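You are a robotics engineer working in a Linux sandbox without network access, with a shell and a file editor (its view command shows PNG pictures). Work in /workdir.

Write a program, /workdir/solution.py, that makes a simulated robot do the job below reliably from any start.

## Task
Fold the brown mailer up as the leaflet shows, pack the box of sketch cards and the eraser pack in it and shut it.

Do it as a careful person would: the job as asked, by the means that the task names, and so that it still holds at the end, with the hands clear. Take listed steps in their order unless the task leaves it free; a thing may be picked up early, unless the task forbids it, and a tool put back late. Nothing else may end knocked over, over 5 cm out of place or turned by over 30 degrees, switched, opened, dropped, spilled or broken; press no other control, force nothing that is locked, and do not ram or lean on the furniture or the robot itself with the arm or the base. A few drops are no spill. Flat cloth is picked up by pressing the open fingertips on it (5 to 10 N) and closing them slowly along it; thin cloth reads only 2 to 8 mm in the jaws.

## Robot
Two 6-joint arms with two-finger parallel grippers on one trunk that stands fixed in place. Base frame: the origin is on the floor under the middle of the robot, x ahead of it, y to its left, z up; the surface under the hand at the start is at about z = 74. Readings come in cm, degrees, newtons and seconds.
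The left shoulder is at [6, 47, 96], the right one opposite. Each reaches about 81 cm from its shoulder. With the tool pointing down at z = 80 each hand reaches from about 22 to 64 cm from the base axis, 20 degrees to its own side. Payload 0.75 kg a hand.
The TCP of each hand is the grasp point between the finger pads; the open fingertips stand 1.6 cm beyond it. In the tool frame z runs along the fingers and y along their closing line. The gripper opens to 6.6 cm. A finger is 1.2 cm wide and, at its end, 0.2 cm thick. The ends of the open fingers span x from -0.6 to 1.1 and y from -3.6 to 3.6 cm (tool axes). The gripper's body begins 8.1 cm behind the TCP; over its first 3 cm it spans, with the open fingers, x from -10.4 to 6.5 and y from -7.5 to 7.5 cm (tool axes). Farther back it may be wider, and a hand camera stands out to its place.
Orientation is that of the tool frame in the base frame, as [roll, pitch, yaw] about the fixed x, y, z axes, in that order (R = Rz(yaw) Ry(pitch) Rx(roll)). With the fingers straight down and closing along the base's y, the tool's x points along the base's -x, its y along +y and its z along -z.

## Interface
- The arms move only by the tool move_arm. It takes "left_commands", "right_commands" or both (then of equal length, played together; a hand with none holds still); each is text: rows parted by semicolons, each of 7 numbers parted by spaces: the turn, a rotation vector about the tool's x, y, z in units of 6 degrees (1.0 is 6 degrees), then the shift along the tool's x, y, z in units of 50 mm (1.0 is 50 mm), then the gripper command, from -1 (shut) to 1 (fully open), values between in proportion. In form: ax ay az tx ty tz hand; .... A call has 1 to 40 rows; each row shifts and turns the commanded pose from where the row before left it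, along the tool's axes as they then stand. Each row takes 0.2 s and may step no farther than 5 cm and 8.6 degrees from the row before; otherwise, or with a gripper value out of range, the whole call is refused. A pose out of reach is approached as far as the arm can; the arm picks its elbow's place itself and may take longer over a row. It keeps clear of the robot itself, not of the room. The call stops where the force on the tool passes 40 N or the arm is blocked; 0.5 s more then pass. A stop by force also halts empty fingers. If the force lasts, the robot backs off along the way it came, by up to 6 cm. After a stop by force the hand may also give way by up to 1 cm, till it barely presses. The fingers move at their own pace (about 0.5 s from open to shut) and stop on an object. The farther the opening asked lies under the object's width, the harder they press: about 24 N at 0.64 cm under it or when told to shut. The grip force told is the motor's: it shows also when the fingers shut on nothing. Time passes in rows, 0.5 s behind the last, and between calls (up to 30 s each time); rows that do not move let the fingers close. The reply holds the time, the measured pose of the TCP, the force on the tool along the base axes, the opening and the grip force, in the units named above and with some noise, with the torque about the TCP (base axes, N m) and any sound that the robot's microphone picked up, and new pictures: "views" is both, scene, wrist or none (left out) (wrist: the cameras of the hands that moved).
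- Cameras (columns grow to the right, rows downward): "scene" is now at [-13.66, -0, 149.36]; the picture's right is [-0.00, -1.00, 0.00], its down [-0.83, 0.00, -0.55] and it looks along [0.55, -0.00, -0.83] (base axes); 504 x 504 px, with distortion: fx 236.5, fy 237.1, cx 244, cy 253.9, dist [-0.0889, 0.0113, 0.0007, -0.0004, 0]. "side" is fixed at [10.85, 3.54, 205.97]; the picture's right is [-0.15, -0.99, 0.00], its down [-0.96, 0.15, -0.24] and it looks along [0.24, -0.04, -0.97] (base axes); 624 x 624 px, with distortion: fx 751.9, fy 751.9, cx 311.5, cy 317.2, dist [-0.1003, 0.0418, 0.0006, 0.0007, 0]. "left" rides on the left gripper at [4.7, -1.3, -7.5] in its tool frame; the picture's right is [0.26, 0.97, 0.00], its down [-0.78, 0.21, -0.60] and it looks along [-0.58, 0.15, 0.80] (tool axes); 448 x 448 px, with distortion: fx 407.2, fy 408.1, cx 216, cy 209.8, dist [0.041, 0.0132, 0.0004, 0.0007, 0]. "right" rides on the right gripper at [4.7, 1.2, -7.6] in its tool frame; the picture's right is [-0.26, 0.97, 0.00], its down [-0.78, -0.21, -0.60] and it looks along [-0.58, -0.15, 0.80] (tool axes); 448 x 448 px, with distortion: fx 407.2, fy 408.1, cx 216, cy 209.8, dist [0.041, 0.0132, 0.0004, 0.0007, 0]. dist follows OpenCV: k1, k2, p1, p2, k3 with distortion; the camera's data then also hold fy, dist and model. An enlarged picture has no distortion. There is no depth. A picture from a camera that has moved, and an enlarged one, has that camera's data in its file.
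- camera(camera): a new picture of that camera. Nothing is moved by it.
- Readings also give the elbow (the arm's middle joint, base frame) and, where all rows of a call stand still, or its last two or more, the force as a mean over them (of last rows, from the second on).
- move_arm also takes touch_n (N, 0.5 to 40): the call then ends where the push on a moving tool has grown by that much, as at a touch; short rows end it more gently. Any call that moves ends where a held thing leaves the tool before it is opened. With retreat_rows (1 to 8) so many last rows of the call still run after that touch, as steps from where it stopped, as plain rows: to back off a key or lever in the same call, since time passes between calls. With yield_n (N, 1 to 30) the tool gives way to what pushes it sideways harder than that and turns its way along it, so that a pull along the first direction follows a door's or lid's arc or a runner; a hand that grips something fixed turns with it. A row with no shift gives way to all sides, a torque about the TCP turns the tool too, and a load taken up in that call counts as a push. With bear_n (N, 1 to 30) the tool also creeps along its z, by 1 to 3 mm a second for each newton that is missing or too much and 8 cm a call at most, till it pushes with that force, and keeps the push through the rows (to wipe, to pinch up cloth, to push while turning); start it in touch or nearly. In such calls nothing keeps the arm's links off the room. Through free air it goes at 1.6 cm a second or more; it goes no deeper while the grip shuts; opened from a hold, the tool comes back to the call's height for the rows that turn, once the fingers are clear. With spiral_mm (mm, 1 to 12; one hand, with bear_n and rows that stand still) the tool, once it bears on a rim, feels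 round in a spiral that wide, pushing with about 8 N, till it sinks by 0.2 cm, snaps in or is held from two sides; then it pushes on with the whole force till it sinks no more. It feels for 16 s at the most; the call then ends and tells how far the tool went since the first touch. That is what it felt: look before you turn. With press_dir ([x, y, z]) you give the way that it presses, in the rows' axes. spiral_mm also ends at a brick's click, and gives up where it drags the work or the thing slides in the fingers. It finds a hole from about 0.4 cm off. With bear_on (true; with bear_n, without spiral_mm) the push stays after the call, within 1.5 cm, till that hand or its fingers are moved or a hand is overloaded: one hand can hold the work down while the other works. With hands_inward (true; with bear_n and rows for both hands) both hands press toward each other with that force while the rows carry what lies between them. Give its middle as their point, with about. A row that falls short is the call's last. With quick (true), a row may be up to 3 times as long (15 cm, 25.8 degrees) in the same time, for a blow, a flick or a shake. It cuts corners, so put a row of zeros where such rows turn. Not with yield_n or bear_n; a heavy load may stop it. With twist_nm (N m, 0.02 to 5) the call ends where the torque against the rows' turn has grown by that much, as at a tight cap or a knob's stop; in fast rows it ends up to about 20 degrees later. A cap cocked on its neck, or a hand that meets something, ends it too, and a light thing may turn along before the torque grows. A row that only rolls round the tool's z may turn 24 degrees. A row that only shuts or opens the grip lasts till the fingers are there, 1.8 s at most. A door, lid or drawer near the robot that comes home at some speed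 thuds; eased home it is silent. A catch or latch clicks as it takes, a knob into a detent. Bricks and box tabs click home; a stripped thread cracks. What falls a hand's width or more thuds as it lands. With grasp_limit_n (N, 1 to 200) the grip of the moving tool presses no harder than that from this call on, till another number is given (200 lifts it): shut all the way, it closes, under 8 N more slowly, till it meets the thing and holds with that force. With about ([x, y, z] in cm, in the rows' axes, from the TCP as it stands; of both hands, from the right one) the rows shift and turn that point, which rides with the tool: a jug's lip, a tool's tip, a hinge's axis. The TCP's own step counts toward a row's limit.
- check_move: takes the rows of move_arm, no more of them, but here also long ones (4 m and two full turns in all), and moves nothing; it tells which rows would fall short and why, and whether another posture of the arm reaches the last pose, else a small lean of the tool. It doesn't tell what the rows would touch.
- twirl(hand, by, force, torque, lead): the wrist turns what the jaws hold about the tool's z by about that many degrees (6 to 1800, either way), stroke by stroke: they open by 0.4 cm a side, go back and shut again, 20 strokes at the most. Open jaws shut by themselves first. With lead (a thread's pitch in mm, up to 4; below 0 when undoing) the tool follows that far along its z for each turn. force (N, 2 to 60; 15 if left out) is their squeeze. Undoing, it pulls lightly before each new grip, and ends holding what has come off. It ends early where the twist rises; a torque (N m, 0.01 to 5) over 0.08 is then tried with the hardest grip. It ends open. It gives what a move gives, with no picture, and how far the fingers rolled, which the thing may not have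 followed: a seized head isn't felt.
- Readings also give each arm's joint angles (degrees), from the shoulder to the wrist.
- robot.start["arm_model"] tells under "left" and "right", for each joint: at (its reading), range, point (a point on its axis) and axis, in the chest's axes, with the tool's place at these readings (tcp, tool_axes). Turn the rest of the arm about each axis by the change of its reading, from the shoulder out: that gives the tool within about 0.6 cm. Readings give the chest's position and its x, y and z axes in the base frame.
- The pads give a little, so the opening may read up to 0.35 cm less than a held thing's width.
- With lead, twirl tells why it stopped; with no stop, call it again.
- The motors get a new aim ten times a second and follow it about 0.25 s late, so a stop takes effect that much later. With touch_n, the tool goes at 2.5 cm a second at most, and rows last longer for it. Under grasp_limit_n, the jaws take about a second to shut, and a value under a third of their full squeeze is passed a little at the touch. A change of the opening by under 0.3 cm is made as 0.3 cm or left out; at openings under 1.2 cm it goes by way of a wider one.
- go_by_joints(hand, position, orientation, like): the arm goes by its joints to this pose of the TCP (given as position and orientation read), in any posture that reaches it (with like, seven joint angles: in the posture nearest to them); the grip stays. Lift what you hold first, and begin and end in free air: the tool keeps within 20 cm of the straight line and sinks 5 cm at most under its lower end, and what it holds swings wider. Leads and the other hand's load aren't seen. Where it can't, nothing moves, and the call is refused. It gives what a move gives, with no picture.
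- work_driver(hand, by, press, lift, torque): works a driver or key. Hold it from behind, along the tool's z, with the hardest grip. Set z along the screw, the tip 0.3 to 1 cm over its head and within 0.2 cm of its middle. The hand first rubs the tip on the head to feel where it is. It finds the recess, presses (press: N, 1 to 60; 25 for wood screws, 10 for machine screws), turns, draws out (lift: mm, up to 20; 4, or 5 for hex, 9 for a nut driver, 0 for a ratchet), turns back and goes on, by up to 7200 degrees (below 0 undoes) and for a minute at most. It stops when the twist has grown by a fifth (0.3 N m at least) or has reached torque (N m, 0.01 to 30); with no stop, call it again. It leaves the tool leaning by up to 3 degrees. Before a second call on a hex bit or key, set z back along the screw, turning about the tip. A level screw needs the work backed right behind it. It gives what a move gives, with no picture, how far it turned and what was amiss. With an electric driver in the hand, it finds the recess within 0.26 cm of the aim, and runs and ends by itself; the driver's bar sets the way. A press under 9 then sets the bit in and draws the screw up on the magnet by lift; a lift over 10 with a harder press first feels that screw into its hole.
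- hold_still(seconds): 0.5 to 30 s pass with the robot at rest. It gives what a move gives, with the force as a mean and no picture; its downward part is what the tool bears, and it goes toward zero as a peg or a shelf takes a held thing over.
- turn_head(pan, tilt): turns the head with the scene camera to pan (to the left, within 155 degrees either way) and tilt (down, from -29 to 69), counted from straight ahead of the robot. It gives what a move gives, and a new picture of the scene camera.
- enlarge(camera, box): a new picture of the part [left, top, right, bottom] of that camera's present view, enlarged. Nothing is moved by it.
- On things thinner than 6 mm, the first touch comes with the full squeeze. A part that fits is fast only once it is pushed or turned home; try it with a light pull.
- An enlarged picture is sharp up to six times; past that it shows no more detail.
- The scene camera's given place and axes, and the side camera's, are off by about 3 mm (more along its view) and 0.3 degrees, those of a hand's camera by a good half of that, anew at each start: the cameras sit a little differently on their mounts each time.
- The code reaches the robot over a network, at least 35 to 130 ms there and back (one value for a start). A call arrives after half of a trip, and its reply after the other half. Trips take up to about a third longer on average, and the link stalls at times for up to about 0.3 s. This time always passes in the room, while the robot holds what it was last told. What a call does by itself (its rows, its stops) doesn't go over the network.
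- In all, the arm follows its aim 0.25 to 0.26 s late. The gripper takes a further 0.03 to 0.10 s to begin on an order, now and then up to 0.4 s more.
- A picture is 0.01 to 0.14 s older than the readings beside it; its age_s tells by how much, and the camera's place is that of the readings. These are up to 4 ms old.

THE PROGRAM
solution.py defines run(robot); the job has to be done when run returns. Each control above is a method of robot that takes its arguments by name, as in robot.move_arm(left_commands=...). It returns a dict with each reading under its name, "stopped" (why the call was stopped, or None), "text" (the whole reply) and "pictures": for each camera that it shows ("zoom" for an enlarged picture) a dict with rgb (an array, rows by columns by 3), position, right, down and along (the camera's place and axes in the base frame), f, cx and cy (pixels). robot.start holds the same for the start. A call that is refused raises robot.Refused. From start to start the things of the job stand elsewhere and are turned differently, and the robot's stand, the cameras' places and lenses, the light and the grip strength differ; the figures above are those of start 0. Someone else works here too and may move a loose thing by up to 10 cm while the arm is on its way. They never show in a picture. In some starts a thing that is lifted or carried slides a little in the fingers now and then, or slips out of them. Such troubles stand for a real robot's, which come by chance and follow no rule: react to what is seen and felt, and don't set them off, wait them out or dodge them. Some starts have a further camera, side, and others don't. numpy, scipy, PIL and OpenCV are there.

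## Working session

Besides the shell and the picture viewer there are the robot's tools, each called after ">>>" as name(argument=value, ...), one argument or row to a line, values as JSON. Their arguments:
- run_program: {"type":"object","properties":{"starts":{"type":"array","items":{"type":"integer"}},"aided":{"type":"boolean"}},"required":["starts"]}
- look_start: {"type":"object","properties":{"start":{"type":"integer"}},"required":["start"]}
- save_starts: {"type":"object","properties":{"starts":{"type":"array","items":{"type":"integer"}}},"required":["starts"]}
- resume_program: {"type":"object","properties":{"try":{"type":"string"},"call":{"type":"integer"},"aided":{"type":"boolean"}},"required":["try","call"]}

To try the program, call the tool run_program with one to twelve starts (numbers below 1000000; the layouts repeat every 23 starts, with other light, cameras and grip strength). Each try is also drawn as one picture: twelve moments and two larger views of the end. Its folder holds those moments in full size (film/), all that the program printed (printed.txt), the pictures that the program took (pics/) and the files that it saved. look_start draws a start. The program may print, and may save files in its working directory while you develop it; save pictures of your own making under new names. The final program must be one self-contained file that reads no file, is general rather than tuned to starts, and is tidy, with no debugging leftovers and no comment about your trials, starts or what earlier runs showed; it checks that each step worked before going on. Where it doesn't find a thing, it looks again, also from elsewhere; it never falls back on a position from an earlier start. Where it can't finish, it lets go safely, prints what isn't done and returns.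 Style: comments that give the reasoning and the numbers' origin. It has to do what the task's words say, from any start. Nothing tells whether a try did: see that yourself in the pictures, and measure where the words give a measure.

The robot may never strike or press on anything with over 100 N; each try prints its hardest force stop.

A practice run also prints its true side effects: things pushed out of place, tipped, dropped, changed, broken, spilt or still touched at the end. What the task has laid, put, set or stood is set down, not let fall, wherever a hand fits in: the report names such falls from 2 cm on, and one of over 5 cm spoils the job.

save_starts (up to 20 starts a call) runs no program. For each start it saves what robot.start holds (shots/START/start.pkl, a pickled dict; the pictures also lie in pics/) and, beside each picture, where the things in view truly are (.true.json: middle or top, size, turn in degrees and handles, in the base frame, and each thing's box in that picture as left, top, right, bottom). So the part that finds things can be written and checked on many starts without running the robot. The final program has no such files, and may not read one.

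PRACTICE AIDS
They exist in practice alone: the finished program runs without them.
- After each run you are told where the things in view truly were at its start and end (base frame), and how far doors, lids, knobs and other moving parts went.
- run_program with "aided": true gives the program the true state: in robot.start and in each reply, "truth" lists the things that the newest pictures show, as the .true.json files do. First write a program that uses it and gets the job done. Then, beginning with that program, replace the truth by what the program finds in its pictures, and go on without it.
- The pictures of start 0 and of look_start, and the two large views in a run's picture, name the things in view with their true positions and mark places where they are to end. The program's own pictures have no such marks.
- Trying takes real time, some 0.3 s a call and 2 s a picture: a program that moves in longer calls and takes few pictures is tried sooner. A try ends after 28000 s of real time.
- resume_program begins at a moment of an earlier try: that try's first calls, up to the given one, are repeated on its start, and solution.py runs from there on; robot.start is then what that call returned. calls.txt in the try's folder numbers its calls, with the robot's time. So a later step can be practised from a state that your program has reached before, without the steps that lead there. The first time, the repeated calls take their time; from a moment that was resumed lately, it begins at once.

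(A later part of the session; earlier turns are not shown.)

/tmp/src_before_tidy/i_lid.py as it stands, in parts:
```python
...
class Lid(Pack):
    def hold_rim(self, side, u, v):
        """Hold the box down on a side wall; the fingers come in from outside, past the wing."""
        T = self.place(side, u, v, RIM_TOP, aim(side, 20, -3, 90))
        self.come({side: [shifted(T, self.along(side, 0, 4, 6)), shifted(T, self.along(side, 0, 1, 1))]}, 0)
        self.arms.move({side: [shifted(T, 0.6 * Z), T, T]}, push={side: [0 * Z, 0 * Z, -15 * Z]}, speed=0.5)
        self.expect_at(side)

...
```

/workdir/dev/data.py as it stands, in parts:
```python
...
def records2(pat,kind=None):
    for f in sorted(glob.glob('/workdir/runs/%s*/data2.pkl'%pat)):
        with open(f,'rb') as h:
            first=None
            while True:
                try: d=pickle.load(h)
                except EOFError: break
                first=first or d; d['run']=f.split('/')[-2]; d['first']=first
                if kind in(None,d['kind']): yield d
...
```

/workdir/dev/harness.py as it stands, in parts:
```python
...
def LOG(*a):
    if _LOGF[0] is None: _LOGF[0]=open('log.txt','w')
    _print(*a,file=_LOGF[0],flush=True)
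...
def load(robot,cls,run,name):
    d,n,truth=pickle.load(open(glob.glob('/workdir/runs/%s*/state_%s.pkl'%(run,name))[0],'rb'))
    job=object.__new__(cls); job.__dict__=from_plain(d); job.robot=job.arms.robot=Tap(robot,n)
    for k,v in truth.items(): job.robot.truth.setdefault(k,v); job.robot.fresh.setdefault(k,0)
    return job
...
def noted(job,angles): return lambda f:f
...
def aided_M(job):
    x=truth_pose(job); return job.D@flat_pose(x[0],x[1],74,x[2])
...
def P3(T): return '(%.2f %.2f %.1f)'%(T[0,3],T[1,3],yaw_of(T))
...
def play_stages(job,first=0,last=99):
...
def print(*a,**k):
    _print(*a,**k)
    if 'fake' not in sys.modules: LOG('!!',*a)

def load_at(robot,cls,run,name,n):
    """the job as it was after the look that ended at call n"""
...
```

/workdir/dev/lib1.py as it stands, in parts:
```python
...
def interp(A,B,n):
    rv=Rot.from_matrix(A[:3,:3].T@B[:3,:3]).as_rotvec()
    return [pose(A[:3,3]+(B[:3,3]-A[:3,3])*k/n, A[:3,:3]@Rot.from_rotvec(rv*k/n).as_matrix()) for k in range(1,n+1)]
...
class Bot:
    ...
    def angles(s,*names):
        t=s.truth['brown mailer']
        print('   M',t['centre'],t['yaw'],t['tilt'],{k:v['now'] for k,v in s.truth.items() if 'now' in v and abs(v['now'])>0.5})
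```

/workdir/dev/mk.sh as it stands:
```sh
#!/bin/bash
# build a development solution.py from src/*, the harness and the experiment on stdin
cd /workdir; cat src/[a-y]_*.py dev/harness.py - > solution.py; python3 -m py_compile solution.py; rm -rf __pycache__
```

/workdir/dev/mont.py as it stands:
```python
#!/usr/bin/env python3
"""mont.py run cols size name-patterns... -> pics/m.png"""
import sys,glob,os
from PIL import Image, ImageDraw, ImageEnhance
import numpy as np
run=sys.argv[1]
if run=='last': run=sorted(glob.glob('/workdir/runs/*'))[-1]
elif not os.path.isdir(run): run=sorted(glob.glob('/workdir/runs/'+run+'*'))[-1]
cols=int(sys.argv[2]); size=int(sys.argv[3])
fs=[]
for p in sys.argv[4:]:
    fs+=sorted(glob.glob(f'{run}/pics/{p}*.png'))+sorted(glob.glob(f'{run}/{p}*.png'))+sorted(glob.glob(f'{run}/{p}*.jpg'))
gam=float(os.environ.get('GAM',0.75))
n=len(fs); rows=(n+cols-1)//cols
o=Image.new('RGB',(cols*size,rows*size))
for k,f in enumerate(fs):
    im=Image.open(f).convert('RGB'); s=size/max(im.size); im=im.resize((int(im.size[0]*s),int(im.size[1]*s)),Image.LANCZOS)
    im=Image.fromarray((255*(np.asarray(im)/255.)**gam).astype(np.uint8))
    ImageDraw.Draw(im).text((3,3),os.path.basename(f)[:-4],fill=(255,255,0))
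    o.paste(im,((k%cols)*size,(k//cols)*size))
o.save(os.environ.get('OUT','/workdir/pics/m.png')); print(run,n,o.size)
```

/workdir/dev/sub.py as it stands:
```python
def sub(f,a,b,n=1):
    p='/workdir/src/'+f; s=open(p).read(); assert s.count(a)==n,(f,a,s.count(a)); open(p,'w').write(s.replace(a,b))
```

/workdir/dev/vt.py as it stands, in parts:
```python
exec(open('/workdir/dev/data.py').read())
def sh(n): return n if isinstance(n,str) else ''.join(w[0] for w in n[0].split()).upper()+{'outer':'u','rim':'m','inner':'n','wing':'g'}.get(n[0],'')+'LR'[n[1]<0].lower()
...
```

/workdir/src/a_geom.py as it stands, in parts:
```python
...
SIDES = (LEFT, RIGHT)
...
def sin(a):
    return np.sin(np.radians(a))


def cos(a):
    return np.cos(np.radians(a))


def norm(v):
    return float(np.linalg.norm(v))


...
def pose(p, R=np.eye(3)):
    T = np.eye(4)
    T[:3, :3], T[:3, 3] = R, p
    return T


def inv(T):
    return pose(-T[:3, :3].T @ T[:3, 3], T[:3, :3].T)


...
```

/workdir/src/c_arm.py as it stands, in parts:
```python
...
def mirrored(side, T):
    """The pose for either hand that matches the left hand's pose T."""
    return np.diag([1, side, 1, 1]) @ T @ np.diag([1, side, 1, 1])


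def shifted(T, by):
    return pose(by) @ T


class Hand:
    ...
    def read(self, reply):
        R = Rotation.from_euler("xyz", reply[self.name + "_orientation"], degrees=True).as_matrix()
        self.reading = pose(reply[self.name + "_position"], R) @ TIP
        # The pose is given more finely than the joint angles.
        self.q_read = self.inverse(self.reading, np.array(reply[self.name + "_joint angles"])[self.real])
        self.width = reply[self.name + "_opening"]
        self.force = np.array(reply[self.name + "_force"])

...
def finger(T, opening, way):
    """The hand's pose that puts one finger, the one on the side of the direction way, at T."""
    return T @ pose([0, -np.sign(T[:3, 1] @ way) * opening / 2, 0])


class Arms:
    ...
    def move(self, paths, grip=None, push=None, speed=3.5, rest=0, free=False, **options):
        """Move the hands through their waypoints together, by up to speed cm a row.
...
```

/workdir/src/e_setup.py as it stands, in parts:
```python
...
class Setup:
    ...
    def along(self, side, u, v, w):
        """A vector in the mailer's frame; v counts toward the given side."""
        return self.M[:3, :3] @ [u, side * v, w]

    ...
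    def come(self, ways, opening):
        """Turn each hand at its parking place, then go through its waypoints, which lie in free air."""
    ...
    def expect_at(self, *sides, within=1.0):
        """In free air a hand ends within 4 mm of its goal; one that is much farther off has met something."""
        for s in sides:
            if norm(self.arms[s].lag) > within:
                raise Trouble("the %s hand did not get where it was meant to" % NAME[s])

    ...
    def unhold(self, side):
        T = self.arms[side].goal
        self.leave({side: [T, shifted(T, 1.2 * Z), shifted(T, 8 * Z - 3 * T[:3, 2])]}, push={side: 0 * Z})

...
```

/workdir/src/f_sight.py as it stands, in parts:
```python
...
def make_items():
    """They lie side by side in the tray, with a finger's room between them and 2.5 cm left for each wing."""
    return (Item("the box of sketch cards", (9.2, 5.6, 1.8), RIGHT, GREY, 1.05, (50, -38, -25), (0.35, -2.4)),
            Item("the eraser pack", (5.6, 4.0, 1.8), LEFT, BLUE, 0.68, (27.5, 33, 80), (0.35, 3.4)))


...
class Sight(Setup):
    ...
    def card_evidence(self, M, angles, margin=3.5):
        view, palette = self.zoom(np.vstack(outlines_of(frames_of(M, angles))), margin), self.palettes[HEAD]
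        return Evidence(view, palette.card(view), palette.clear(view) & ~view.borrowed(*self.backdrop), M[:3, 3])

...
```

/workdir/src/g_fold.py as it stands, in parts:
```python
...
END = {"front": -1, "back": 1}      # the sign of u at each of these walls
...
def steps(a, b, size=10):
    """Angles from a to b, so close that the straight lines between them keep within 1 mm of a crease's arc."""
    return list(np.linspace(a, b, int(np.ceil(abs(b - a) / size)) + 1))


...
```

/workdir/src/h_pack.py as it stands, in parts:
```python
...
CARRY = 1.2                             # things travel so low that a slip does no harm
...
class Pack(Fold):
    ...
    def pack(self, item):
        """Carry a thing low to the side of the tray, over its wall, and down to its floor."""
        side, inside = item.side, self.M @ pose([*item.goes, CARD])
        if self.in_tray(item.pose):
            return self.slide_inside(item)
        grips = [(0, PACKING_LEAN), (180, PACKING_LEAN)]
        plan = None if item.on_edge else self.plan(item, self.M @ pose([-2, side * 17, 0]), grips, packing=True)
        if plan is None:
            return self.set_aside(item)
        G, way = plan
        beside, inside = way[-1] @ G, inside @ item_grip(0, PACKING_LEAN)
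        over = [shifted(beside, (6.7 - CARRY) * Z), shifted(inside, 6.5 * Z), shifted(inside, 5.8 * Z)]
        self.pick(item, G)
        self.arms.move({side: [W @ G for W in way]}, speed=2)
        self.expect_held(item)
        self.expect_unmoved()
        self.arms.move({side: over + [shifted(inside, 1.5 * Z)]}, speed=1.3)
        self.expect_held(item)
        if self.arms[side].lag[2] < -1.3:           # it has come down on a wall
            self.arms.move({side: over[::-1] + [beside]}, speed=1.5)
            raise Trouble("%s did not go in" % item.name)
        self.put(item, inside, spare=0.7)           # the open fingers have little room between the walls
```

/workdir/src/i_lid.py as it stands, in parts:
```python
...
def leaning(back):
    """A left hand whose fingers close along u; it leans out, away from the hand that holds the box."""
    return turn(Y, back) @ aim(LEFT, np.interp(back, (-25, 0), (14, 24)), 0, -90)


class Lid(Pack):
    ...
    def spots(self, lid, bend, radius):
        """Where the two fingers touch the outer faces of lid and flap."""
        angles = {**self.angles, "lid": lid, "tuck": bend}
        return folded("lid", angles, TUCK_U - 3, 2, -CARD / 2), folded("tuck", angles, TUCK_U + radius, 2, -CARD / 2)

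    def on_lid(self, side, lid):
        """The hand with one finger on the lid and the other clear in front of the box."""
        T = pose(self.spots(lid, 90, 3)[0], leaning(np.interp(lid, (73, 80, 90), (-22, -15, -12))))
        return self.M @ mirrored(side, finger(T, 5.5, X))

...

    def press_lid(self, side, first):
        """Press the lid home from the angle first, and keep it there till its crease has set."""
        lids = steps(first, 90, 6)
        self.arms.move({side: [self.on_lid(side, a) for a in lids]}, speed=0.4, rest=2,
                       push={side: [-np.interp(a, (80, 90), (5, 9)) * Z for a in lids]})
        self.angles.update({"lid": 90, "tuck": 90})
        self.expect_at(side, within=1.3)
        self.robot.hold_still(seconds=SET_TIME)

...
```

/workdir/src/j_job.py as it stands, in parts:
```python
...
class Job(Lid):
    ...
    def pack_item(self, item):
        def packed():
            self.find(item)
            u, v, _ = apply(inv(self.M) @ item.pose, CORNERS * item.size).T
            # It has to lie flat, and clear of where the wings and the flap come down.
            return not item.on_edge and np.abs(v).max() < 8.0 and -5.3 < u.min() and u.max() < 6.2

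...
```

```bash
cd /workdir && python3 - <<'EOF'
exec(open('dev/sub.py').read())
s=open('src/i_lid.py').read()
a=s.index('    def on_lid(self'); b=s.index('    def press_lid(self')
s=s[:a]+'''    def on_lid(self, side, lid, opening=5.5):
        """The hand with one finger on the lid and the other clear in front of the box."""
        T = pose(self.spots(lid, 90, 3)[0], leaning(np.interp(lid, (73, 80, 90), (-22, -15, -12))))
        return self.M @ mirrored(side, finger(T, opening, X))

    def tuck_in(self, side):
        """Take the corner between lid and flap in the fingers, steer the flap behind the front wall and press down.

        The flap's tip passes the wall's top at a lid angle of 67 degrees, and has to be bent by 101 then;
        a bend of 118 leaves the finger 1 cm to spare.
        """
        lid, bend, hand = self.angles["lid"], self.angles["tuck"], self.arms[side]
        level = max(52, lid)            # here the flap still swings clear of the wall
        trim = np.zeros(3)

        def gap(*state):
            return min(6.2, norm(np.subtract(*self.spots(*state))))

        @noted(self, lambda lid, bend, radius: {"lid": lid, "tuck": bend})
        def at(*state):
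            A, B = self.spots(*state)
            lean = min(np.interp(state[0], (30, 52), (-6, 4)), np.degrees(np.arctan2(B[2] - A[2], A[0] - B[0])))
            return shifted(self.M @ mirrored(side, finger(pose(B, leaning(lean)), gap(*state), -X)), trim)

        def go(states, inward, down):
            """The creases' resistance varies, so the hand's miss is made good in the next move."""
            self.arms.move({side: [at(*p) for p in states]}, grip={side: [gap(*p) for p in states]},
                           push={side: self.along(side, inward, 0, -down)}, speed=0.5)
            self.expect_at(side, within=2)
            trim[:] = np.clip(hand.lag, [0, 0, -0.3], [0.8, 0, 1.2])

        start = at(lid, bend, 1.2)
        self.come({side: [shifted(start, 3.5 * Z), shifted(start, 1.2 * Z)]}, gap(lid, bend, 1.2))
        self.arms.move({side: [start, start]}, push={side: [0 * Z, -3 * Z]}, speed=0.5)
        go([(a, bend + 25, 1.2) for a in steps(lid, level, 7)], 0, 3)       # the finger's push bends the flap on
        self.angles.update({"lid": level, "tuck": bend + 22, **{("wing", s): 88 for s in SIDES}})
        # Only now is the lid low enough for the other hand; the box may have slid by 1 cm meanwhile.
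        self.hold_rim(-side, -0.5, 9.15)
        self.M, self.angles = fit_mailer(self.card_evidence(self.M, self.angles), self.M, self.angles, ())
        go([(level, bend + 22, 2.4), (level, bend + 22, 3.4)], 0, 2)
        go([(level, b, 3.4) for b in steps(bend + 22, 118, 8)], 1.8, 2)
        go([(a, 118, 3.4) for a in steps(level, 64, 5)], 1, 3.5)
        go([(a, 114, 3.4) for a in steps(64, 73, 4)], 0, 5.5)
        # The flap's finger rises before it opens, or it would catch on the front wall.
        self.arms.move({side: [shifted(self.on_lid(side, 73, opening), trim * Z) for opening in (3.8, 5.5)]},
                       grip={side: [3.8, 5.5]}, speed=0.5)
        self.press_lid(side, 73)
        self.unhold(-side)
        self.unhold(side)

'''+s[b:]
open('src/i_lid.py','w').write(s)
EOF
cat > /tmp/lidJ.py <<'EOF'
_fm=fit_mailer
class J(Logged,Job):
    def tuck_in(self,side):
        global fit_mailer
        def fm(ev,M,ang,cr):
            M2,a2=_fm(ev,M,ang,cr); LOG('REFIT was',P3(inv(aided_M(self))@M),'now',P3(inv(aided_M(self))@M2),'lid %.0f tuck %.0f'%(a2['lid'],a2['tuck'])); return M2,a2
        fit_mailer=fm
        try: super().tuck_in(side)
        finally: fit_mailer=_fm
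def go_lid(robot,run,n):
    job=load_at(robot,J,run,'s10',n); WATCH.update({'tuck_in'}); play_stages(job,11,11); job.robot.hold_still(seconds=30); T(job,'after 30 s')
EOF
(cat /tmp/lidJ.py; echo "def run(robot): go_lid(robot,'069_start27',372)") | dev/mk.sh
cat > dev/lid.sh <<'EOF'
#!/bin/bash
grep -v -E ">> taken|keys|leave|come:" $(ls /workdir/runs/$1*/log.txt) | sed -E 's/ (FE|BE|In|Ou|Rm|Wg|front|back)[a-z]*=-?[0-9]+\??//g; s/ tilt 0//; s/:[0-9]+<[a-z_]+//' | cut -c1-150 | awk '/^T#/{printf " || %s", $0; next}{printf "\n%s",$0}END{print ""}'
EOF
```

```text
(no output)
```

>>> resume_program(
  try="069_start27",
  call=372,
  aided=true,
)

```text
start 27: the program ran to its end; ended at 1345 s after 79 calls; force stops 0; side effects: none; picture: runs/072_start27/film.png
truly, at the start (base frame, cm): brown mailer middle [35.9, -5.5, 74.1], turned -121.0 degrees; box of sketch cards middle [50.4, -34.3, 74.9], turned 160.0 degrees; brown mailer inside top [36.2, -5.7, 74.3], turned -121.0 degrees; eraser pack middle [63.7, 12.1, 74.9], turned 114.0 degrees; pencil ledge middle [31.5, 58.0, 75.1], turned -90.0 degrees; easel base middle [45.5, 60.0, 75.0], turned -90.0 degrees; cross rail middle [37.5, 84.5, 76.2], turned -90.0 degrees; easel side middle [52.5, 80.5, 82.1], turned -90.0 degrees; cross rail middle [42.5, 84.5, 76.2], turned -90.0 degrees; brown mailer right back ear middle [37.2, -19.8, 74.1], turned to 0.0 degrees (shut 90.0, open 0.0); brown mailer right inner wall middle [26.7, -20.9, 74.1], turned to 0.0 degrees (shut 90.0, open 0.0); brown mailer right wall top middle [28.2, -18.4, 74.1], turned to 0.0 degrees (shut 90.0, open 0.0); brown mailer right outer wall middle [29.8, -15.8, 74.1], turned to -0.0 degrees (shut 90.0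, open 0.0); slotted rack middle [47.5, 84.5, 74.9], turned -90.0 degrees; brown mailer right lid wing middle [45.4, -23.0, 74.1], turned to 0.0 degrees (shut 90.0, open 0.0); easel side middle [52.5, 88.5, 82.1], turned -90.0 degrees
truly, at the end (base frame, cm): brown mailer middle [52.4, 0.1, 74.1], turned -87.0 degrees; box of sketch cards middle [51.6, -2.5, 75.2], turned -176.0 degrees; eraser pack middle [52.0, 4.0, 75.2], turned 3.0 degrees; stump cup middle [39.0, 36.0, 77.0], turned -80.0 degrees; board clip middle [50.8, 29.5, 77.9], turned -90.0 degrees; board clip middle [50.8, 37.5, 77.9], turned -90.0 degrees; drawing board middle [58.0, 33.5, 82.2], turned -90.0 degrees; brown mailer left wall top middle [51.9, 9.1, 79.5], turned to 87.6 degrees (shut 90.0, open 0.0); board holder middle [54.0, 33.5, 76.0], turned -90.0 degrees; brown mailer left front ear middle [48.6, 8.9, 76.7], turned to 89.5 degrees (shut 90.0, open 0.0); brown mailer right wall top middle [52.9, -8.9, 79.5], turned to 87.7 degrees (shut 90.0, open 0.0); brown mailer left lid wing middle [52.0, 8.3, 78.2], turned to 88.5 degrees (shut 90.0, open 0.0); brown mailer left outer wall middle [51.9, 9.4, 76.8], turned to 89.5 degrees (shut 90.0, open 0.0); brown mailer left inner wall middle [52.0, 8.7, 76.9], turned to 91.6 degrees (shut 90.0, open 0.0); brown mailer right lid wing middle [52.9, -8.1, 78.2], turned to 88.5 degrees (shut 90.0, open 0.0); brown mailer right outer wall middle [52.9, -9.2, 76.8], turned to 89.4 degrees (shut 90.0, open 0.0)
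truly, parts that move: brown mailer right back ear turns from 90 (shut) to 0 (open) degrees: 0 at the start, 0 to 0 on the way, 0 at the end; brown mailer right inner wall turns from 90 (shut) to 0 (open) degrees: 0 at the start, 0 to 91.5 on the way, 91.5 at the end; brown mailer right wall top turns from 90 (shut) to 0 (open) degrees: 0 at the start, 0 to 87.7 on the way, 87.7 at the end; brown mailer right outer wall turns from 90 (shut) to 0 (open) degrees: -0 at the start, -0 to 89.5 on the way, 89.4 at the end; brown mailer right lid wing turns from 90 (shut) to 0 (open) degrees: 0 at the start, 0 to 88.5 on the way, 88.5 at the end; brown mailer tuck flap turns from 90 (shut) to 0 (open) degrees: 48.2 at the start, 48.2 to 97.9 on the way, 90.9 at the end; brown mailer left wall top turns from 90 (shut) to 0 (open) degrees: 87.5 at the start, 87.5 to 87.7 on the way, 87.6 at the end; brown mailer left front ear turns from 90 (shut) to 0 (open) degrees: 89.5 at the start, 89.5 to 90.6 on the way, 89.5 at the end
NOT DONE: a step did not work in 9 tries
```

```bash
cd /workdir && dev/lid.sh 072 | head -40
```

```text
==== stage 11
  #375 hold_rim | l -0.3 9.1 5.5 lag -0.2 0.1 0.1 F -3 2 23 o0.00
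  #377 raise_lid | r -3.8 -5.9 11.6 lag -0.2 0.4 0.9 F -0 -2 -4 o0.00
LOOK #380 t1050 (48.77 -1.44 -0.1) err (-0.36 -0.00 0.1) misfit [0.0] lid=35 tuck=53/48/83/83
  #383 tuck_in | r 0.2 -1.9 14.6 lag 0.3 -0.1 0.7 F 1 1 6 o3.98 || T#384  [49.2, -1.8, 74.1] -1.0 lid=37 tuck=75
  #385 go | r -2.1 -2.2 11.0 lag 0.1 0.2 0.9 F 0 1 2 o3.68 || T#386  [49.9, -1.8, 74.1] 1.0 lid=57 tuck=67
  #388 hold_rim | l -0.3 9.1 5.5 lag -0.2 0.0 0.1 F -1 1 21 o0.00 || T#389  [50.0, -1.8, 74.1] 0.0 lid=58 tuck=66
REFIT was (-1.12 0.00 -0.8) now (-0.33 -0.01 0.2) lid 61 tuck 75
  #391 go | r -2.8 -2.2 10.8 lag 0.1 0.2 1.3 F 7 6 -2 o5.24 || T#392  [50.0, -1.8, 74.1] 0.0 lid=58 tuck=60
  #393 go | r -1.9 -2.3 10.8 lag 0.3 0.3 0.8 F 1 3 2 o3.46 || T#394  [50.5, -1.7, 74.1] 3.0 lid=61 tuck=97
  #395 go | r -2.9 -2.3 8.1 lag 0.6 0.3 1.3 F 2 5 1 o3.44 || T#396  [50.5, -1.7, 74.1] 3.0 lid=76 tuck=98
  #397 go | r -3.2 -2.6 6.8 lag 0.6 0.6 1.6 F -0 0 4 o3.75 || T#398  [50.5, -1.7, 74.1] 3.0 lid=77 tuck=98
  #399 tuck_in | r -4.5 -2.8 7.0 lag 0.2 0.8 1.5 F 5 5 -1 o5.54 || T#400  [50.5, -1.7, 74.1] 3.0 lid=77 tuck=97
  #401 press_lid | r -4.4 -2.5 6.1 lag -0.6 0.5 -0.7 F -9 -10 21 o5.50 || T#402  [50.5, -1.7, 74.1] 3.0 lid=87 tuck=91
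LOOK #406 t1112 (50.44 -1.17 3.7) err (-0.16 0.02 0.1) misfit [0.0] lid=87 tuck=92
  #409 press_lid | r -4.7 -2.0 6.1 lag -0.2 -0.0 -0.7 F -10 -8 20 o5.49
LOOK #412 t1141 (50.65 -0.98 3.7) err (-0.16 -0.04 0.1) misfit [0.0] lid=87 tuck=92
  #415 press_lid | r -4.8 -2.1 6.1 lag -0.2 0.1 -0.7 F -9 -8 18 o5.49
LOOK #418 t1169 (50.85 -0.75 3.9) err (-0.19 -0.02 -0.0) misfit [0.0] lid=87 tuck=92
  #421 press_lid | r -4.8 -1.9 6.1 lag -0.1 -0.1 -0.7 F -10 -7 18 o5.49
LOOK #424 t1197 (51.12 -0.52 3.6) err (-0.18 0.01 -0.1) misfit [0.0] lid=87 tuck=92
  #427 press_lid | r -4.8 -2.0 6.1 lag -0.2 -0.0 -0.7 F -9 -7 18 o5.49
LOOK #430 t1226 (51.39 -0.25 3.4) err (-0.14 -0.01 -0.1) misfit [0.0] lid=87 tuck=92
  #433 press_lid | r -4.7 -2.0 6.1 lag -0.3 0.0 -0.7 F -9 -7 17 o5.50
LOOK #436 t1254 (51.63 -0.05 3.6) err (-0.17 -0.04 -0.1) misfit [0.0] lid=87 tuck=92/88
  #439 press_lid | r -4.8 -1.8 6.1 lag -0.2 -0.2 -0.7 F -10 -7 18 o5.49
LOOK #442 t1282 (51.93 0.21 3.5) err (-0.16 -0.03 -0.2) misfit [0.0] lid=87 tuck=91/88
  #445 press_lid | r -4.7 -1.9 6.1 lag -0.2 -0.1 -0.7 F -9 -8 17 o5.50
LOOK #448 t1310 (52.20 0.48 3.8) err (-0.09 -0.01 0.1) misfit [0.0] lid=87 tuck=92/88
!! NOT DONE: a step did not work in 9 tries || T#450 after 30 s [52.4, 0.1, 74.1] 3.0 lid=87? tuck=91?
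```

```bash
cd /workdir && grep -E "^T#|LOOK" runs/072*/log.txt | head -13 | cut -c1-220; ls runs/072*/pics | tail -3; python3 dev/mont.py 072 3 420 '*zoom' >/dev/null; ls runs/072*/pics | wc -l
```

```text
LOOK #380 t1050 (48.77 -1.44 -0.1) err (-0.36 -0.00 0.1) tilt 0 misfit [0.0] lid=35 tuck=53/48 Wgl=86/83 Wgr=89/83
T#384  [49.2, -1.8, 74.1] -1.0 tilt 0 BEr=90? BEl=90? FEr=90? FEl=90? Inr=92 Inl=92 Our=89 Oul=89 Rmr=88 Rml=88 Wgr=84 Wgl=84 back=90 front=91 lid=37 tuck=75
T#386  [49.9, -1.8, 74.1] 1.0 tilt 0 BEr=90? BEl=90? FEr=90? FEl=90? Inr=92 Inl=92 Our=90 Oul=90 Rmr=88 Rml=88 Wgr=88 Wgl=88 back=90 front=91 lid=57 tuck=67
T#389  [50.0, -1.8, 74.1] 0.0 tilt 0 BEr=90? BEl=90? FEr=90? FEl=90? Inr=92 Inl=92 Our=90 Oul=90 Rmr=88 Rml=88 Wgr=88 Wgl=88 back=90 front=91 lid=58 tuck=66
T#392  [50.0, -1.8, 74.1] 0.0 tilt 0 BEr=90? BEl=90? FEr=90? FEl=90? Inr=92 Inl=92 Our=90 Oul=90 Rmr=88 Rml=88 Wgr=88 Wgl=88 back=90 front=91 lid=58 tuck=60
T#394  [50.5, -1.7, 74.1] 3.0 tilt 0 BEr=90? BEl=90? FEr=90? FEl=90 Inr=92 Inl=92 Our=89 Oul=90 Rmr=88 Rml=88 Wgr=88 Wgl=88 back=88 front=91 lid=61 tuck=97
T#396  [50.5, -1.7, 74.1] 3.0 tilt 0 BEr=90? BEl=90? FEr=90? FEl=90 Inr=92 Inl=92 Our=89 Oul=90 Rmr=88 Rml=88 Wgr=88 Wgl=88 back=88 front=90 lid=76 tuck=98
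T#398  [50.5, -1.7, 74.1] 3.0 tilt 0 BEr=90? BEl=90? FEr=90? FEl=90 Inr=92 Inl=92 Our=90 Oul=90 Rmr=88 Rml=88 Wgr=88 Wgl=88 back=89 front=90 lid=77 tuck=98
T#400  [50.5, -1.7, 74.1] 3.0 tilt 0 BEr=90? BEl=90? FEr=90? FEl=90 Inr=92 Inl=92 Our=89 Oul=90 Rmr=88 Rml=88 Wgr=88 Wgl=88 back=89 front=89 lid=77 tuck=97
T#402  [50.5, -1.7, 74.1] 3.0 tilt 0 BEr=90? BEl=90? FEr=90? FEl=90 Inr=92 Inl=92 Our=89 Oul=89 Rmr=88 Rml=88 Wgr=88 Wgl=88 back=86 front=89 lid=87 tuck=91
LOOK #406 t1112 (50.44 -1.17 3.7) err (-0.16 0.02 0.1) tilt 0 misfit [0.0] lid=87 tuck=92 Wgl=86 Wgr=89
LOOK #412 t1141 (50.65 -0.98 3.7) err (-0.16 -0.04 0.1) tilt 0 misfit [0.0] lid=87 tuck=92 Wgl=86 Wgr=89
LOOK #418 t1169 (50.85 -0.75 3.9) err (-0.19 -0.02 -0.0) tilt 0 misfit [0.0] lid=87 tuck=92 Wgl=86 Wgr=90
510_zoom.png
513_zoom.json
513_zoom.png
60
```

```bash
cd /workdir && cat > /tmp/shift.py <<'EOF'
exec(open('dev/data.py').read())
import sys,glob,pickle
for d in sorted(glob.glob('runs/069_*')+glob.glob('runs/061_*')):
    f=open(d+'/data2.pkl','rb'); out=[]; last=None
    while True:
        try: r=pickle.load(f)
        except EOFError: break
        t=r['truth']; c=t.get('box of sketch cards'); m=t['brown mailer']
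        if c and c['centre'][2]>75.05 and r['fresh']['box of sketch cards']==r['n'] and r['fresh']['brown mailer']==r['n']:
            a=np.radians(m['yaw']+90); dx=np.subtract(c['centre'],m['centre']); u=dx[0]*np.cos(a)+dx[1]*np.sin(a)
            lid=t.get('lid',{}).get('now',0); tk=t.get('tuck',{}).get('now',0)
            s='%.1f'%u
            key=(r['kind'][0],round(lid/20),round(tk/40),round(m['centre'][0]/4))
            if s!=last or not out: out.append('%s@%s(x%.0f l%.0f t%.0f)'%(s,r['kind'][:4],m['centre'][0],lid,tk))
            last=s
    print(d[5:],' '.join(out[:7]))
EOF
python3 /tmp/shift.py
```

```text
061_start23 -2.3@unmo(x40 l0 t0) 0.2@look(x40 l0 t0) 0.3@look(x40 l0 t58)
061_start24 -2.8@unmo(x39 l0 t0) -0.3@look(x39 l0 t0) -0.5@look(x48 l-1 t44)
061_start25 -2.3@unmo(x40 l0 t0) 0.0@look(x40 l0 t0) 0.1@look(x41 l-0 t56) 0.0@look(x49 l-3 t51)
061_start28 -2.3@unmo(x40 l-0 t-0) 0.1@look(x40 l-0 t-0) -0.1@look(x40 l1 t54) -0.6@look(x48 l-1 t43) -0.5@look(x48 l92 t88)
061_start30 -2.1@unmo(x40 l1 t0) 0.3@look(x40 l1 t0) 0.2@look(x41 l-0 t57) -0.3@look(x49 l1 t48) -0.2@look(x49 l92 t88)
061_start33 -2.2@unmo(x40 l1 t0) -0.0@look(x40 l1 t0) -0.1@look(x40 l0 t58) -0.2@look(x48 l-1 t46)
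061_start4 -2.5@unmo(x40 l0 t0) -0.3@look(x40 l0 t0) -0.2@look(x40 l1 t56) -0.4@look(x48 l0 t46) -0.3@look(x48 l90 t89)
061_start50 -2.2@unmo(x40 l0 t0) 0.1@look(x40 l0 t0) 0.0@look(x40 l0 t0) 0.1@look(x40 l-0 t56) 0.0@look(x48 l-0 t46) -0.0@look(x48 l92 t88)
069_start26 -2.3@unmo(x40 l0 t0) -0.0@look(x40 l0 t0) -0.1@look(x40 l1 t56) -0.2@look(x48 l0 t48) -0.1@look(x48 l92 t88)
069_start27 -2.8@unmo(x40 l0 t0) -0.6@look(x40 l0 t0) -0.7@look(x40 l1 t55) -0.8@look(x49 l87 t47) -1.0@look(x51 l87 t47) -1.1@look(x50 l88 t47) -1.0@look(x49 l88 t47)
069_start29 -2.2@unmo(x39 l0 t0) 0.1@look(x39 l0 t0)
069_start31 -1.8@unmo(x40 l0 t-0) 0.1@look(x40 l0 t-0) 0.2@look(x40 l0 t-0) 0.1@look(x48 l-1 t47) 0.0@look(x48 l88 t91)
069_start32 -2.7@unmo(x40 l0 t0) -0.3@look(x40 l0 t0) -0.6@look(x48 l-1 t45)
069_start34 -2.3@unmo(x39 l0 t0) -0.3@look(x39 l0 t0) -0.4@look(x39 l2 t55) -0.5@look(x47 l0 t43)
069_start46 -1.9@unmo(x40 l0 t0) 0.1@look(x40 l0 t0) -0.1@look(x48 l1 t47)
069_start47 -2.6@unmo(x39 l0 t0) -0.2@look(x39 l0 t0) -0.3@look(x47 l0 t47)
```

```bash
cd /workdir && python3 - <<'EOF'
exec(open('dev/sub.py').read())
sub('i_lid.py','''        self.angles.update({"lid": level, "tuck": bend + 22, **{("wing", s): 88 for s in SIDES}})
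''','''        level = min(62, level + 7 * trim[2])        # a hand that is 1 cm low has the lid 7 degrees farther down
        self.angles.update({"lid": level, "tuck": bend + 18, **{("wing", s): 88 for s in SIDES}})
''')
sub('i_lid.py','''        self.M, self.angles = fit_mailer(self.card_evidence(self.M, self.angles), self.M, self.angles, ())
''','''        self.M, _ = fit_mailer(self.card_evidence(self.M, self.angles), self.M, self.angles, ())
''')
sub('f_sight.py','''    """They lie side by side in the tray, with a finger's room between them and 2.5 cm left for each wing."""''','''    """They lie side by side in the tray, a finger's room apart, leaving 2.5 cm for each wing and 2 for the flap."""''')
sub('f_sight.py','''(50, -38, -25), (0.35, -2.4))''','''(50, -38, -25), (1.0, -2.4))''')
sub('h_pack.py','''        over = [shifted(beside, (6.7 - CARRY) * Z), shifted(inside, 6.5 * Z), shifted(inside, 5.8 * Z)]
''','''        entry = shifted(inside, self.along(side, 0.2 - item.goes[0], 0, 0))       # midway between front wall and lid
        over = [shifted(beside, (6.7 - CARRY) * Z), shifted(entry, 6.5 * Z), shifted(entry, 5.8 * Z)]
''')
sub('h_pack.py','''over + [shifted(inside, 1.5 * Z)]}''','''over + [shifted(entry, 3 * Z), shifted(inside, 1.5 * Z)]}''')
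sub('j_job.py','''-5.3 < u.min() and u.max() < 6.2''','''-4.8 < u.min() and u.max() < 6.4''')
EOF
cat >> /tmp/lidJ.py <<'EOF'
def go_pack(robot,run):
    job=load(robot,J,run,'s8'); WATCH.update({'tuck_in'}); play_stages(job,9,11); job.robot.hold_still(seconds=30); T(job,'after 30 s')
EOF
(cat /tmp/lidJ.py; echo "def run(robot): go_pack(robot,'069_start27')") | dev/mk.sh; grep "saved s8" runs/069_start{27,34,32}/log.txt; sed -i 's/back)\[a-z\]\*=/xx)[a-z]*=/' dev/lid.sh
```

```text
runs/069_start27/log.txt:saved s8 call 279 t 754.3
runs/069_start34/log.txt:saved s8 call 254 t 691.1
runs/069_start32/log.txt:saved s8 call 238 t 676.4
```

>>> resume_program(
  try="069_start27",
  call=279,
  aided=true,
)

```text
start 27: the program ran to its end; ended at 1023 s after 89 calls; force stops 0; side effects: none; picture: runs/073_start27/film.png
truly, at the start (base frame, cm): brown mailer middle [35.9, -5.5, 74.1], turned -121.0 degrees; box of sketch cards middle [50.4, -34.3, 74.9], turned 160.0 degrees; brown mailer inside top [36.2, -5.7, 74.3], turned -121.0 degrees; eraser pack middle [63.7, 12.1, 74.9], turned 114.0 degrees; pencil ledge middle [31.5, 58.0, 75.1], turned -90.0 degrees; easel base middle [45.5, 60.0, 75.0], turned -90.0 degrees; cross rail middle [37.5, 84.5, 76.2], turned -90.0 degrees; easel side middle [52.5, 80.5, 82.1], turned -90.0 degrees; cross rail middle [42.5, 84.5, 76.2], turned -90.0 degrees; brown mailer right back ear middle [37.2, -19.8, 74.1], turned to 0.0 degrees (shut 90.0, open 0.0); brown mailer right inner wall middle [26.7, -20.9, 74.1], turned to 0.0 degrees (shut 90.0, open 0.0); brown mailer right wall top middle [28.2, -18.4, 74.1], turned to 0.0 degrees (shut 90.0, open 0.0); brown mailer right outer wall middle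 [29.8, -15.8, 74.1], turned to -0.0 degrees (shut 90.0, open 0.0); slotted rack middle [47.5, 84.5, 74.9], turned -90.0 degrees; brown mailer right lid wing middle [45.4, -23.0, 74.1], turned to 0.0 degrees (shut 90.0, open 0.0); easel side middle [52.5, 88.5, 82.1], turned -90.0 degrees
truly, at the end (base frame, cm): brown mailer middle [47.9, -1.7, 74.1], turned -91.0 degrees; box of sketch cards middle [47.6, -4.3, 75.2], turned 180.0 degrees; brown mailer inside top [48.3, -1.7, 74.3], turned -91.0 degrees; eraser pack middle [47.5, 2.0, 75.2], turned -2.0 degrees; stump cup middle [39.0, 36.0, 77.0], turned -80.0 degrees; board clip middle [50.8, 29.5, 77.9], turned -90.0 degrees; board clip middle [50.8, 37.5, 77.9], turned -90.0 degrees; drawing board middle [58.0, 33.5, 82.2], turned -90.0 degrees; brown mailer right wall top middle [47.8, -10.7, 79.5], turned to 87.7 degrees (shut 90.0, open 0.0); brown mailer right front ear middle [44.5, -10.7, 76.7], turned to 89.5 degrees (shut 90.0, open 0.0); brown mailer left wall top middle [48.1, 7.3, 79.5], turned to 88.4 degrees (shut 90.0, open 0.0); brown mailer right outer wall middle [47.8, -11.1, 76.8], turned to 89.5 degrees (shut 90.0, open 0.0); brown mailer right lid wing middle [47.8, -9.9, 77.3], turned to 88.8 degrees (shut 90.0, open 0.0); brown mailer right inner wall middle [47.8, -10.3, 76.9], turned to 91.5 degrees (shut 90.0, open 0.0); brown mailer left front ear middle [44.7, 7.4, 76.7], turned to 89.5 degrees (shut 90.0, open 0.0); board holder middle [54.0, 33.5, 76.0], turned -90.0 degrees
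truly, parts that move: brown mailer right back ear turns from 90 (shut) to 0 (open) degrees: 0 at the start, -47.9 to 172 on the way, 89.5 at the end; brown mailer right inner wall turns from 90 (shut) to 0 (open) degrees: 0 at the start, 0 to 110.6 on the way, 91.5 at the end; brown mailer right wall top turns from 90 (shut) to 0 (open) degrees: 0 at the start, 0 to 99 on the way, 87.7 at the end; brown mailer right outer wall turns from 90 (shut) to 0 (open) degrees: -0 at the start, -0 to 90.5 on the way, 89.5 at the end; brown mailer right lid wing turns from 90 (shut) to 0 (open) degrees: 0 at the start, -1.2 to 88.8 on the way, 88.8 at the end; brown mailer right front ear turns from 90 (shut) to 0 (open) degrees: -0 at the start, -45.8 to 172 on the way, 89.5 at the end; brown mailer back wall turns from 90 (shut) to 0 (open) degrees: -0 at the start, -0 to 153.6 on the way, 90.8 at the end; brown mailer left front ear turns from 90 (shut) to 0 (open) degrees: -0 at the start, -46 to 172 on the way, 89.5 at the end
all done, t=988
```

```bash
cd /workdir && dev/lid.sh 073 | grep -E "FIND|pack |LOOK|REFIT|tuck_in|go |press|hold_rim|!!" | cut -c1-170 | head -40
```

```text
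FIND the box of sketch cards (49.73 -43.35 154.8) in M (10.50 -37.95 155.2)  true (49.94 -43.53 154.6)
  #288 pack | r -2.4 -17.1 2.0 lag 0.4 0.1 -0.0 F 4 4 -3 o5.54
  #290 pack | r 0.4 -2.6 2.2 lag 0.6 0.2 0.4 F -4 -5 0 o5.54
LOOK #294 t782 (39.53 -5.25 -0.2) err (-0.13 0.03 0.0) misfit [0.0] 
FIND the box of sketch cards (39.80 -7.83 -0.0) in M (0.28 -2.58 0.2)  true (39.87 -7.83 -179.4)
FIND the eraser pack (27.99 27.11 -101.1) in M (-11.65 32.32 -100.9)  true (27.91 27.25 80.6)
  #306 pack | l -2.0 17.2 1.9 lag 0.0 -0.2 0.1 F 2 -4 -3 o3.91
  #308 pack | l 0.1 3.6 2.0 lag 0.3 -0.2 0.5 F -3 5 1 o3.91
LOOK #312 t819 (39.57 -5.25 -0.3) err (-0.17 0.03 0.2) misfit [0.1] 
FIND the eraser pack (39.60 -1.54 178.8) in M (0.01 3.71 179.1)  true (39.71 -1.53 -1.4)
  #318 hold_rim | l -2.1 8.9 5.5 lag 0.1 0.1 0.1 F -2 2 23 o0.00
LOOK #327 t868 (39.64 -5.36 0.0) err (-0.13 -0.03 0.2) misfit [0.2] lid=4/1 tuck=41/55
LOOK #340 t923 (47.43 -1.50 -0.5) err (-0.20 0.00 -0.3) misfit [0.1] lid=29 tuck=45
  #343 tuck_in | r 1.4 -1.9 16.0 lag 0.2 -0.1 0.3 F 0 1 6 o4.07 || T#344  [47.7, -1.8, 74.1] -1.0 back=90 lid=27 tuck=70
  #345 go | r -2.1 -2.1 11.8 lag 0.1 0.1 0.3 F 0 2 3 o3.63 || T#346  [47.8, -1.8, 74.1] -1.0 back=90 lid=48 tuck=84
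  #348 hold_rim | l -0.5 9.3 5.5 lag -0.0 -0.2 0.1 F -2 0 19 o0.00 || T#349  [47.8, -1.8, 74.1] -1.0 back=90? lid=50 tuck=81
REFIT was (-0.28 -0.05 0.0) now (-0.14 -0.05 0.2) lid 54 tuck 60
  #351 go | r -3.1 -2.2 10.8 lag -0.2 0.2 0.2 F 7 4 2 o5.50 || T#352  [47.8, -1.8, 74.1] -1.0 back=90? lid=52 tuck=72
  #353 go | r -2.4 -2.1 10.0 lag 0.3 0.1 0.1 F 1 2 1 o3.53 || T#354  [47.8, -1.8, 74.1] -1.0 back=90? lid=53 tuck=115
  #355 go | r -3.0 -1.9 8.2 lag 0.4 -0.1 0.3 F -2 -0 5 o3.58 || T#356  [47.9, -1.8, 74.1] -1.0 back=90? lid=64 tuck=116
  #357 go | r -3.6 -1.9 6.6 lag 0.8 -0.1 0.6 F 1 2 5 o3.60 || T#358  [47.9, -1.8, 74.1] -1.0 back=90? lid=74 tuck=112
  #359 tuck_in | r -4.9 -2.5 6.8 lag 0.4 0.5 1.0 F 5 4 -1 o5.52 || T#360  [47.9, -1.8, 74.1] -1.0 back=90? lid=75 tuck=100
  #361 press_lid | r -5.2 -2.5 4.8 lag 0.1 0.5 0.4 F -4 -7 11 o5.52 || T#362  [47.9, -1.8, 74.1] -1.0 back=90? lid=91 tuck=89
LOOK #366 t988 (47.58 -1.40 -0.5) err (-0.25 -0.05 -0.2) misfit [0.0] lid=95 tuck=84
!! all done, t=988 || T#368 after 30 s [47.9, -1.7, 74.1] -1.0 back=91? lid=92? tuck=88?
```

```bash
cd /workdir; ls; ls runs | tail -5; wc -l src/*.py; cat dev/final.sh; cat dev/mk.sh
```

```text
dev
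pics
runs
shots
solution.py
src
src_v1
start0
069_start47
070_start27
071_start27
072_start27
073_start27
   102 src/a_geom.py
    79 src/b_model.py
   247 src/c_arm.py
   222 src/d_vision.py
   217 src/d_w_fit.py
   213 src/e_setup.py
   175 src/f_sight.py
   288 src/g_fold.py
   214 src/h_pack.py
   158 src/i_lid.py
   140 src/j_job.py
    12 src/z_run.py
  2067 total
#!/bin/bash
# build the final solution.py
cd /workdir; cat src/*.py | grep -v '^ *@noted(' > solution.py; python3 -m py_compile solution.py; rm -rf __pycache__
awk 'length>120{print FNR": "length}' solution.py; wc -l solution.py
#!/bin/bash
# build a development solution.py from src/*, the harness and the experiment on stdin
cd /workdir; cat src/[a-y]_*.py dev/harness.py - > solution.py; python3 -m py_compile solution.py; rm -rf __pycache__
```

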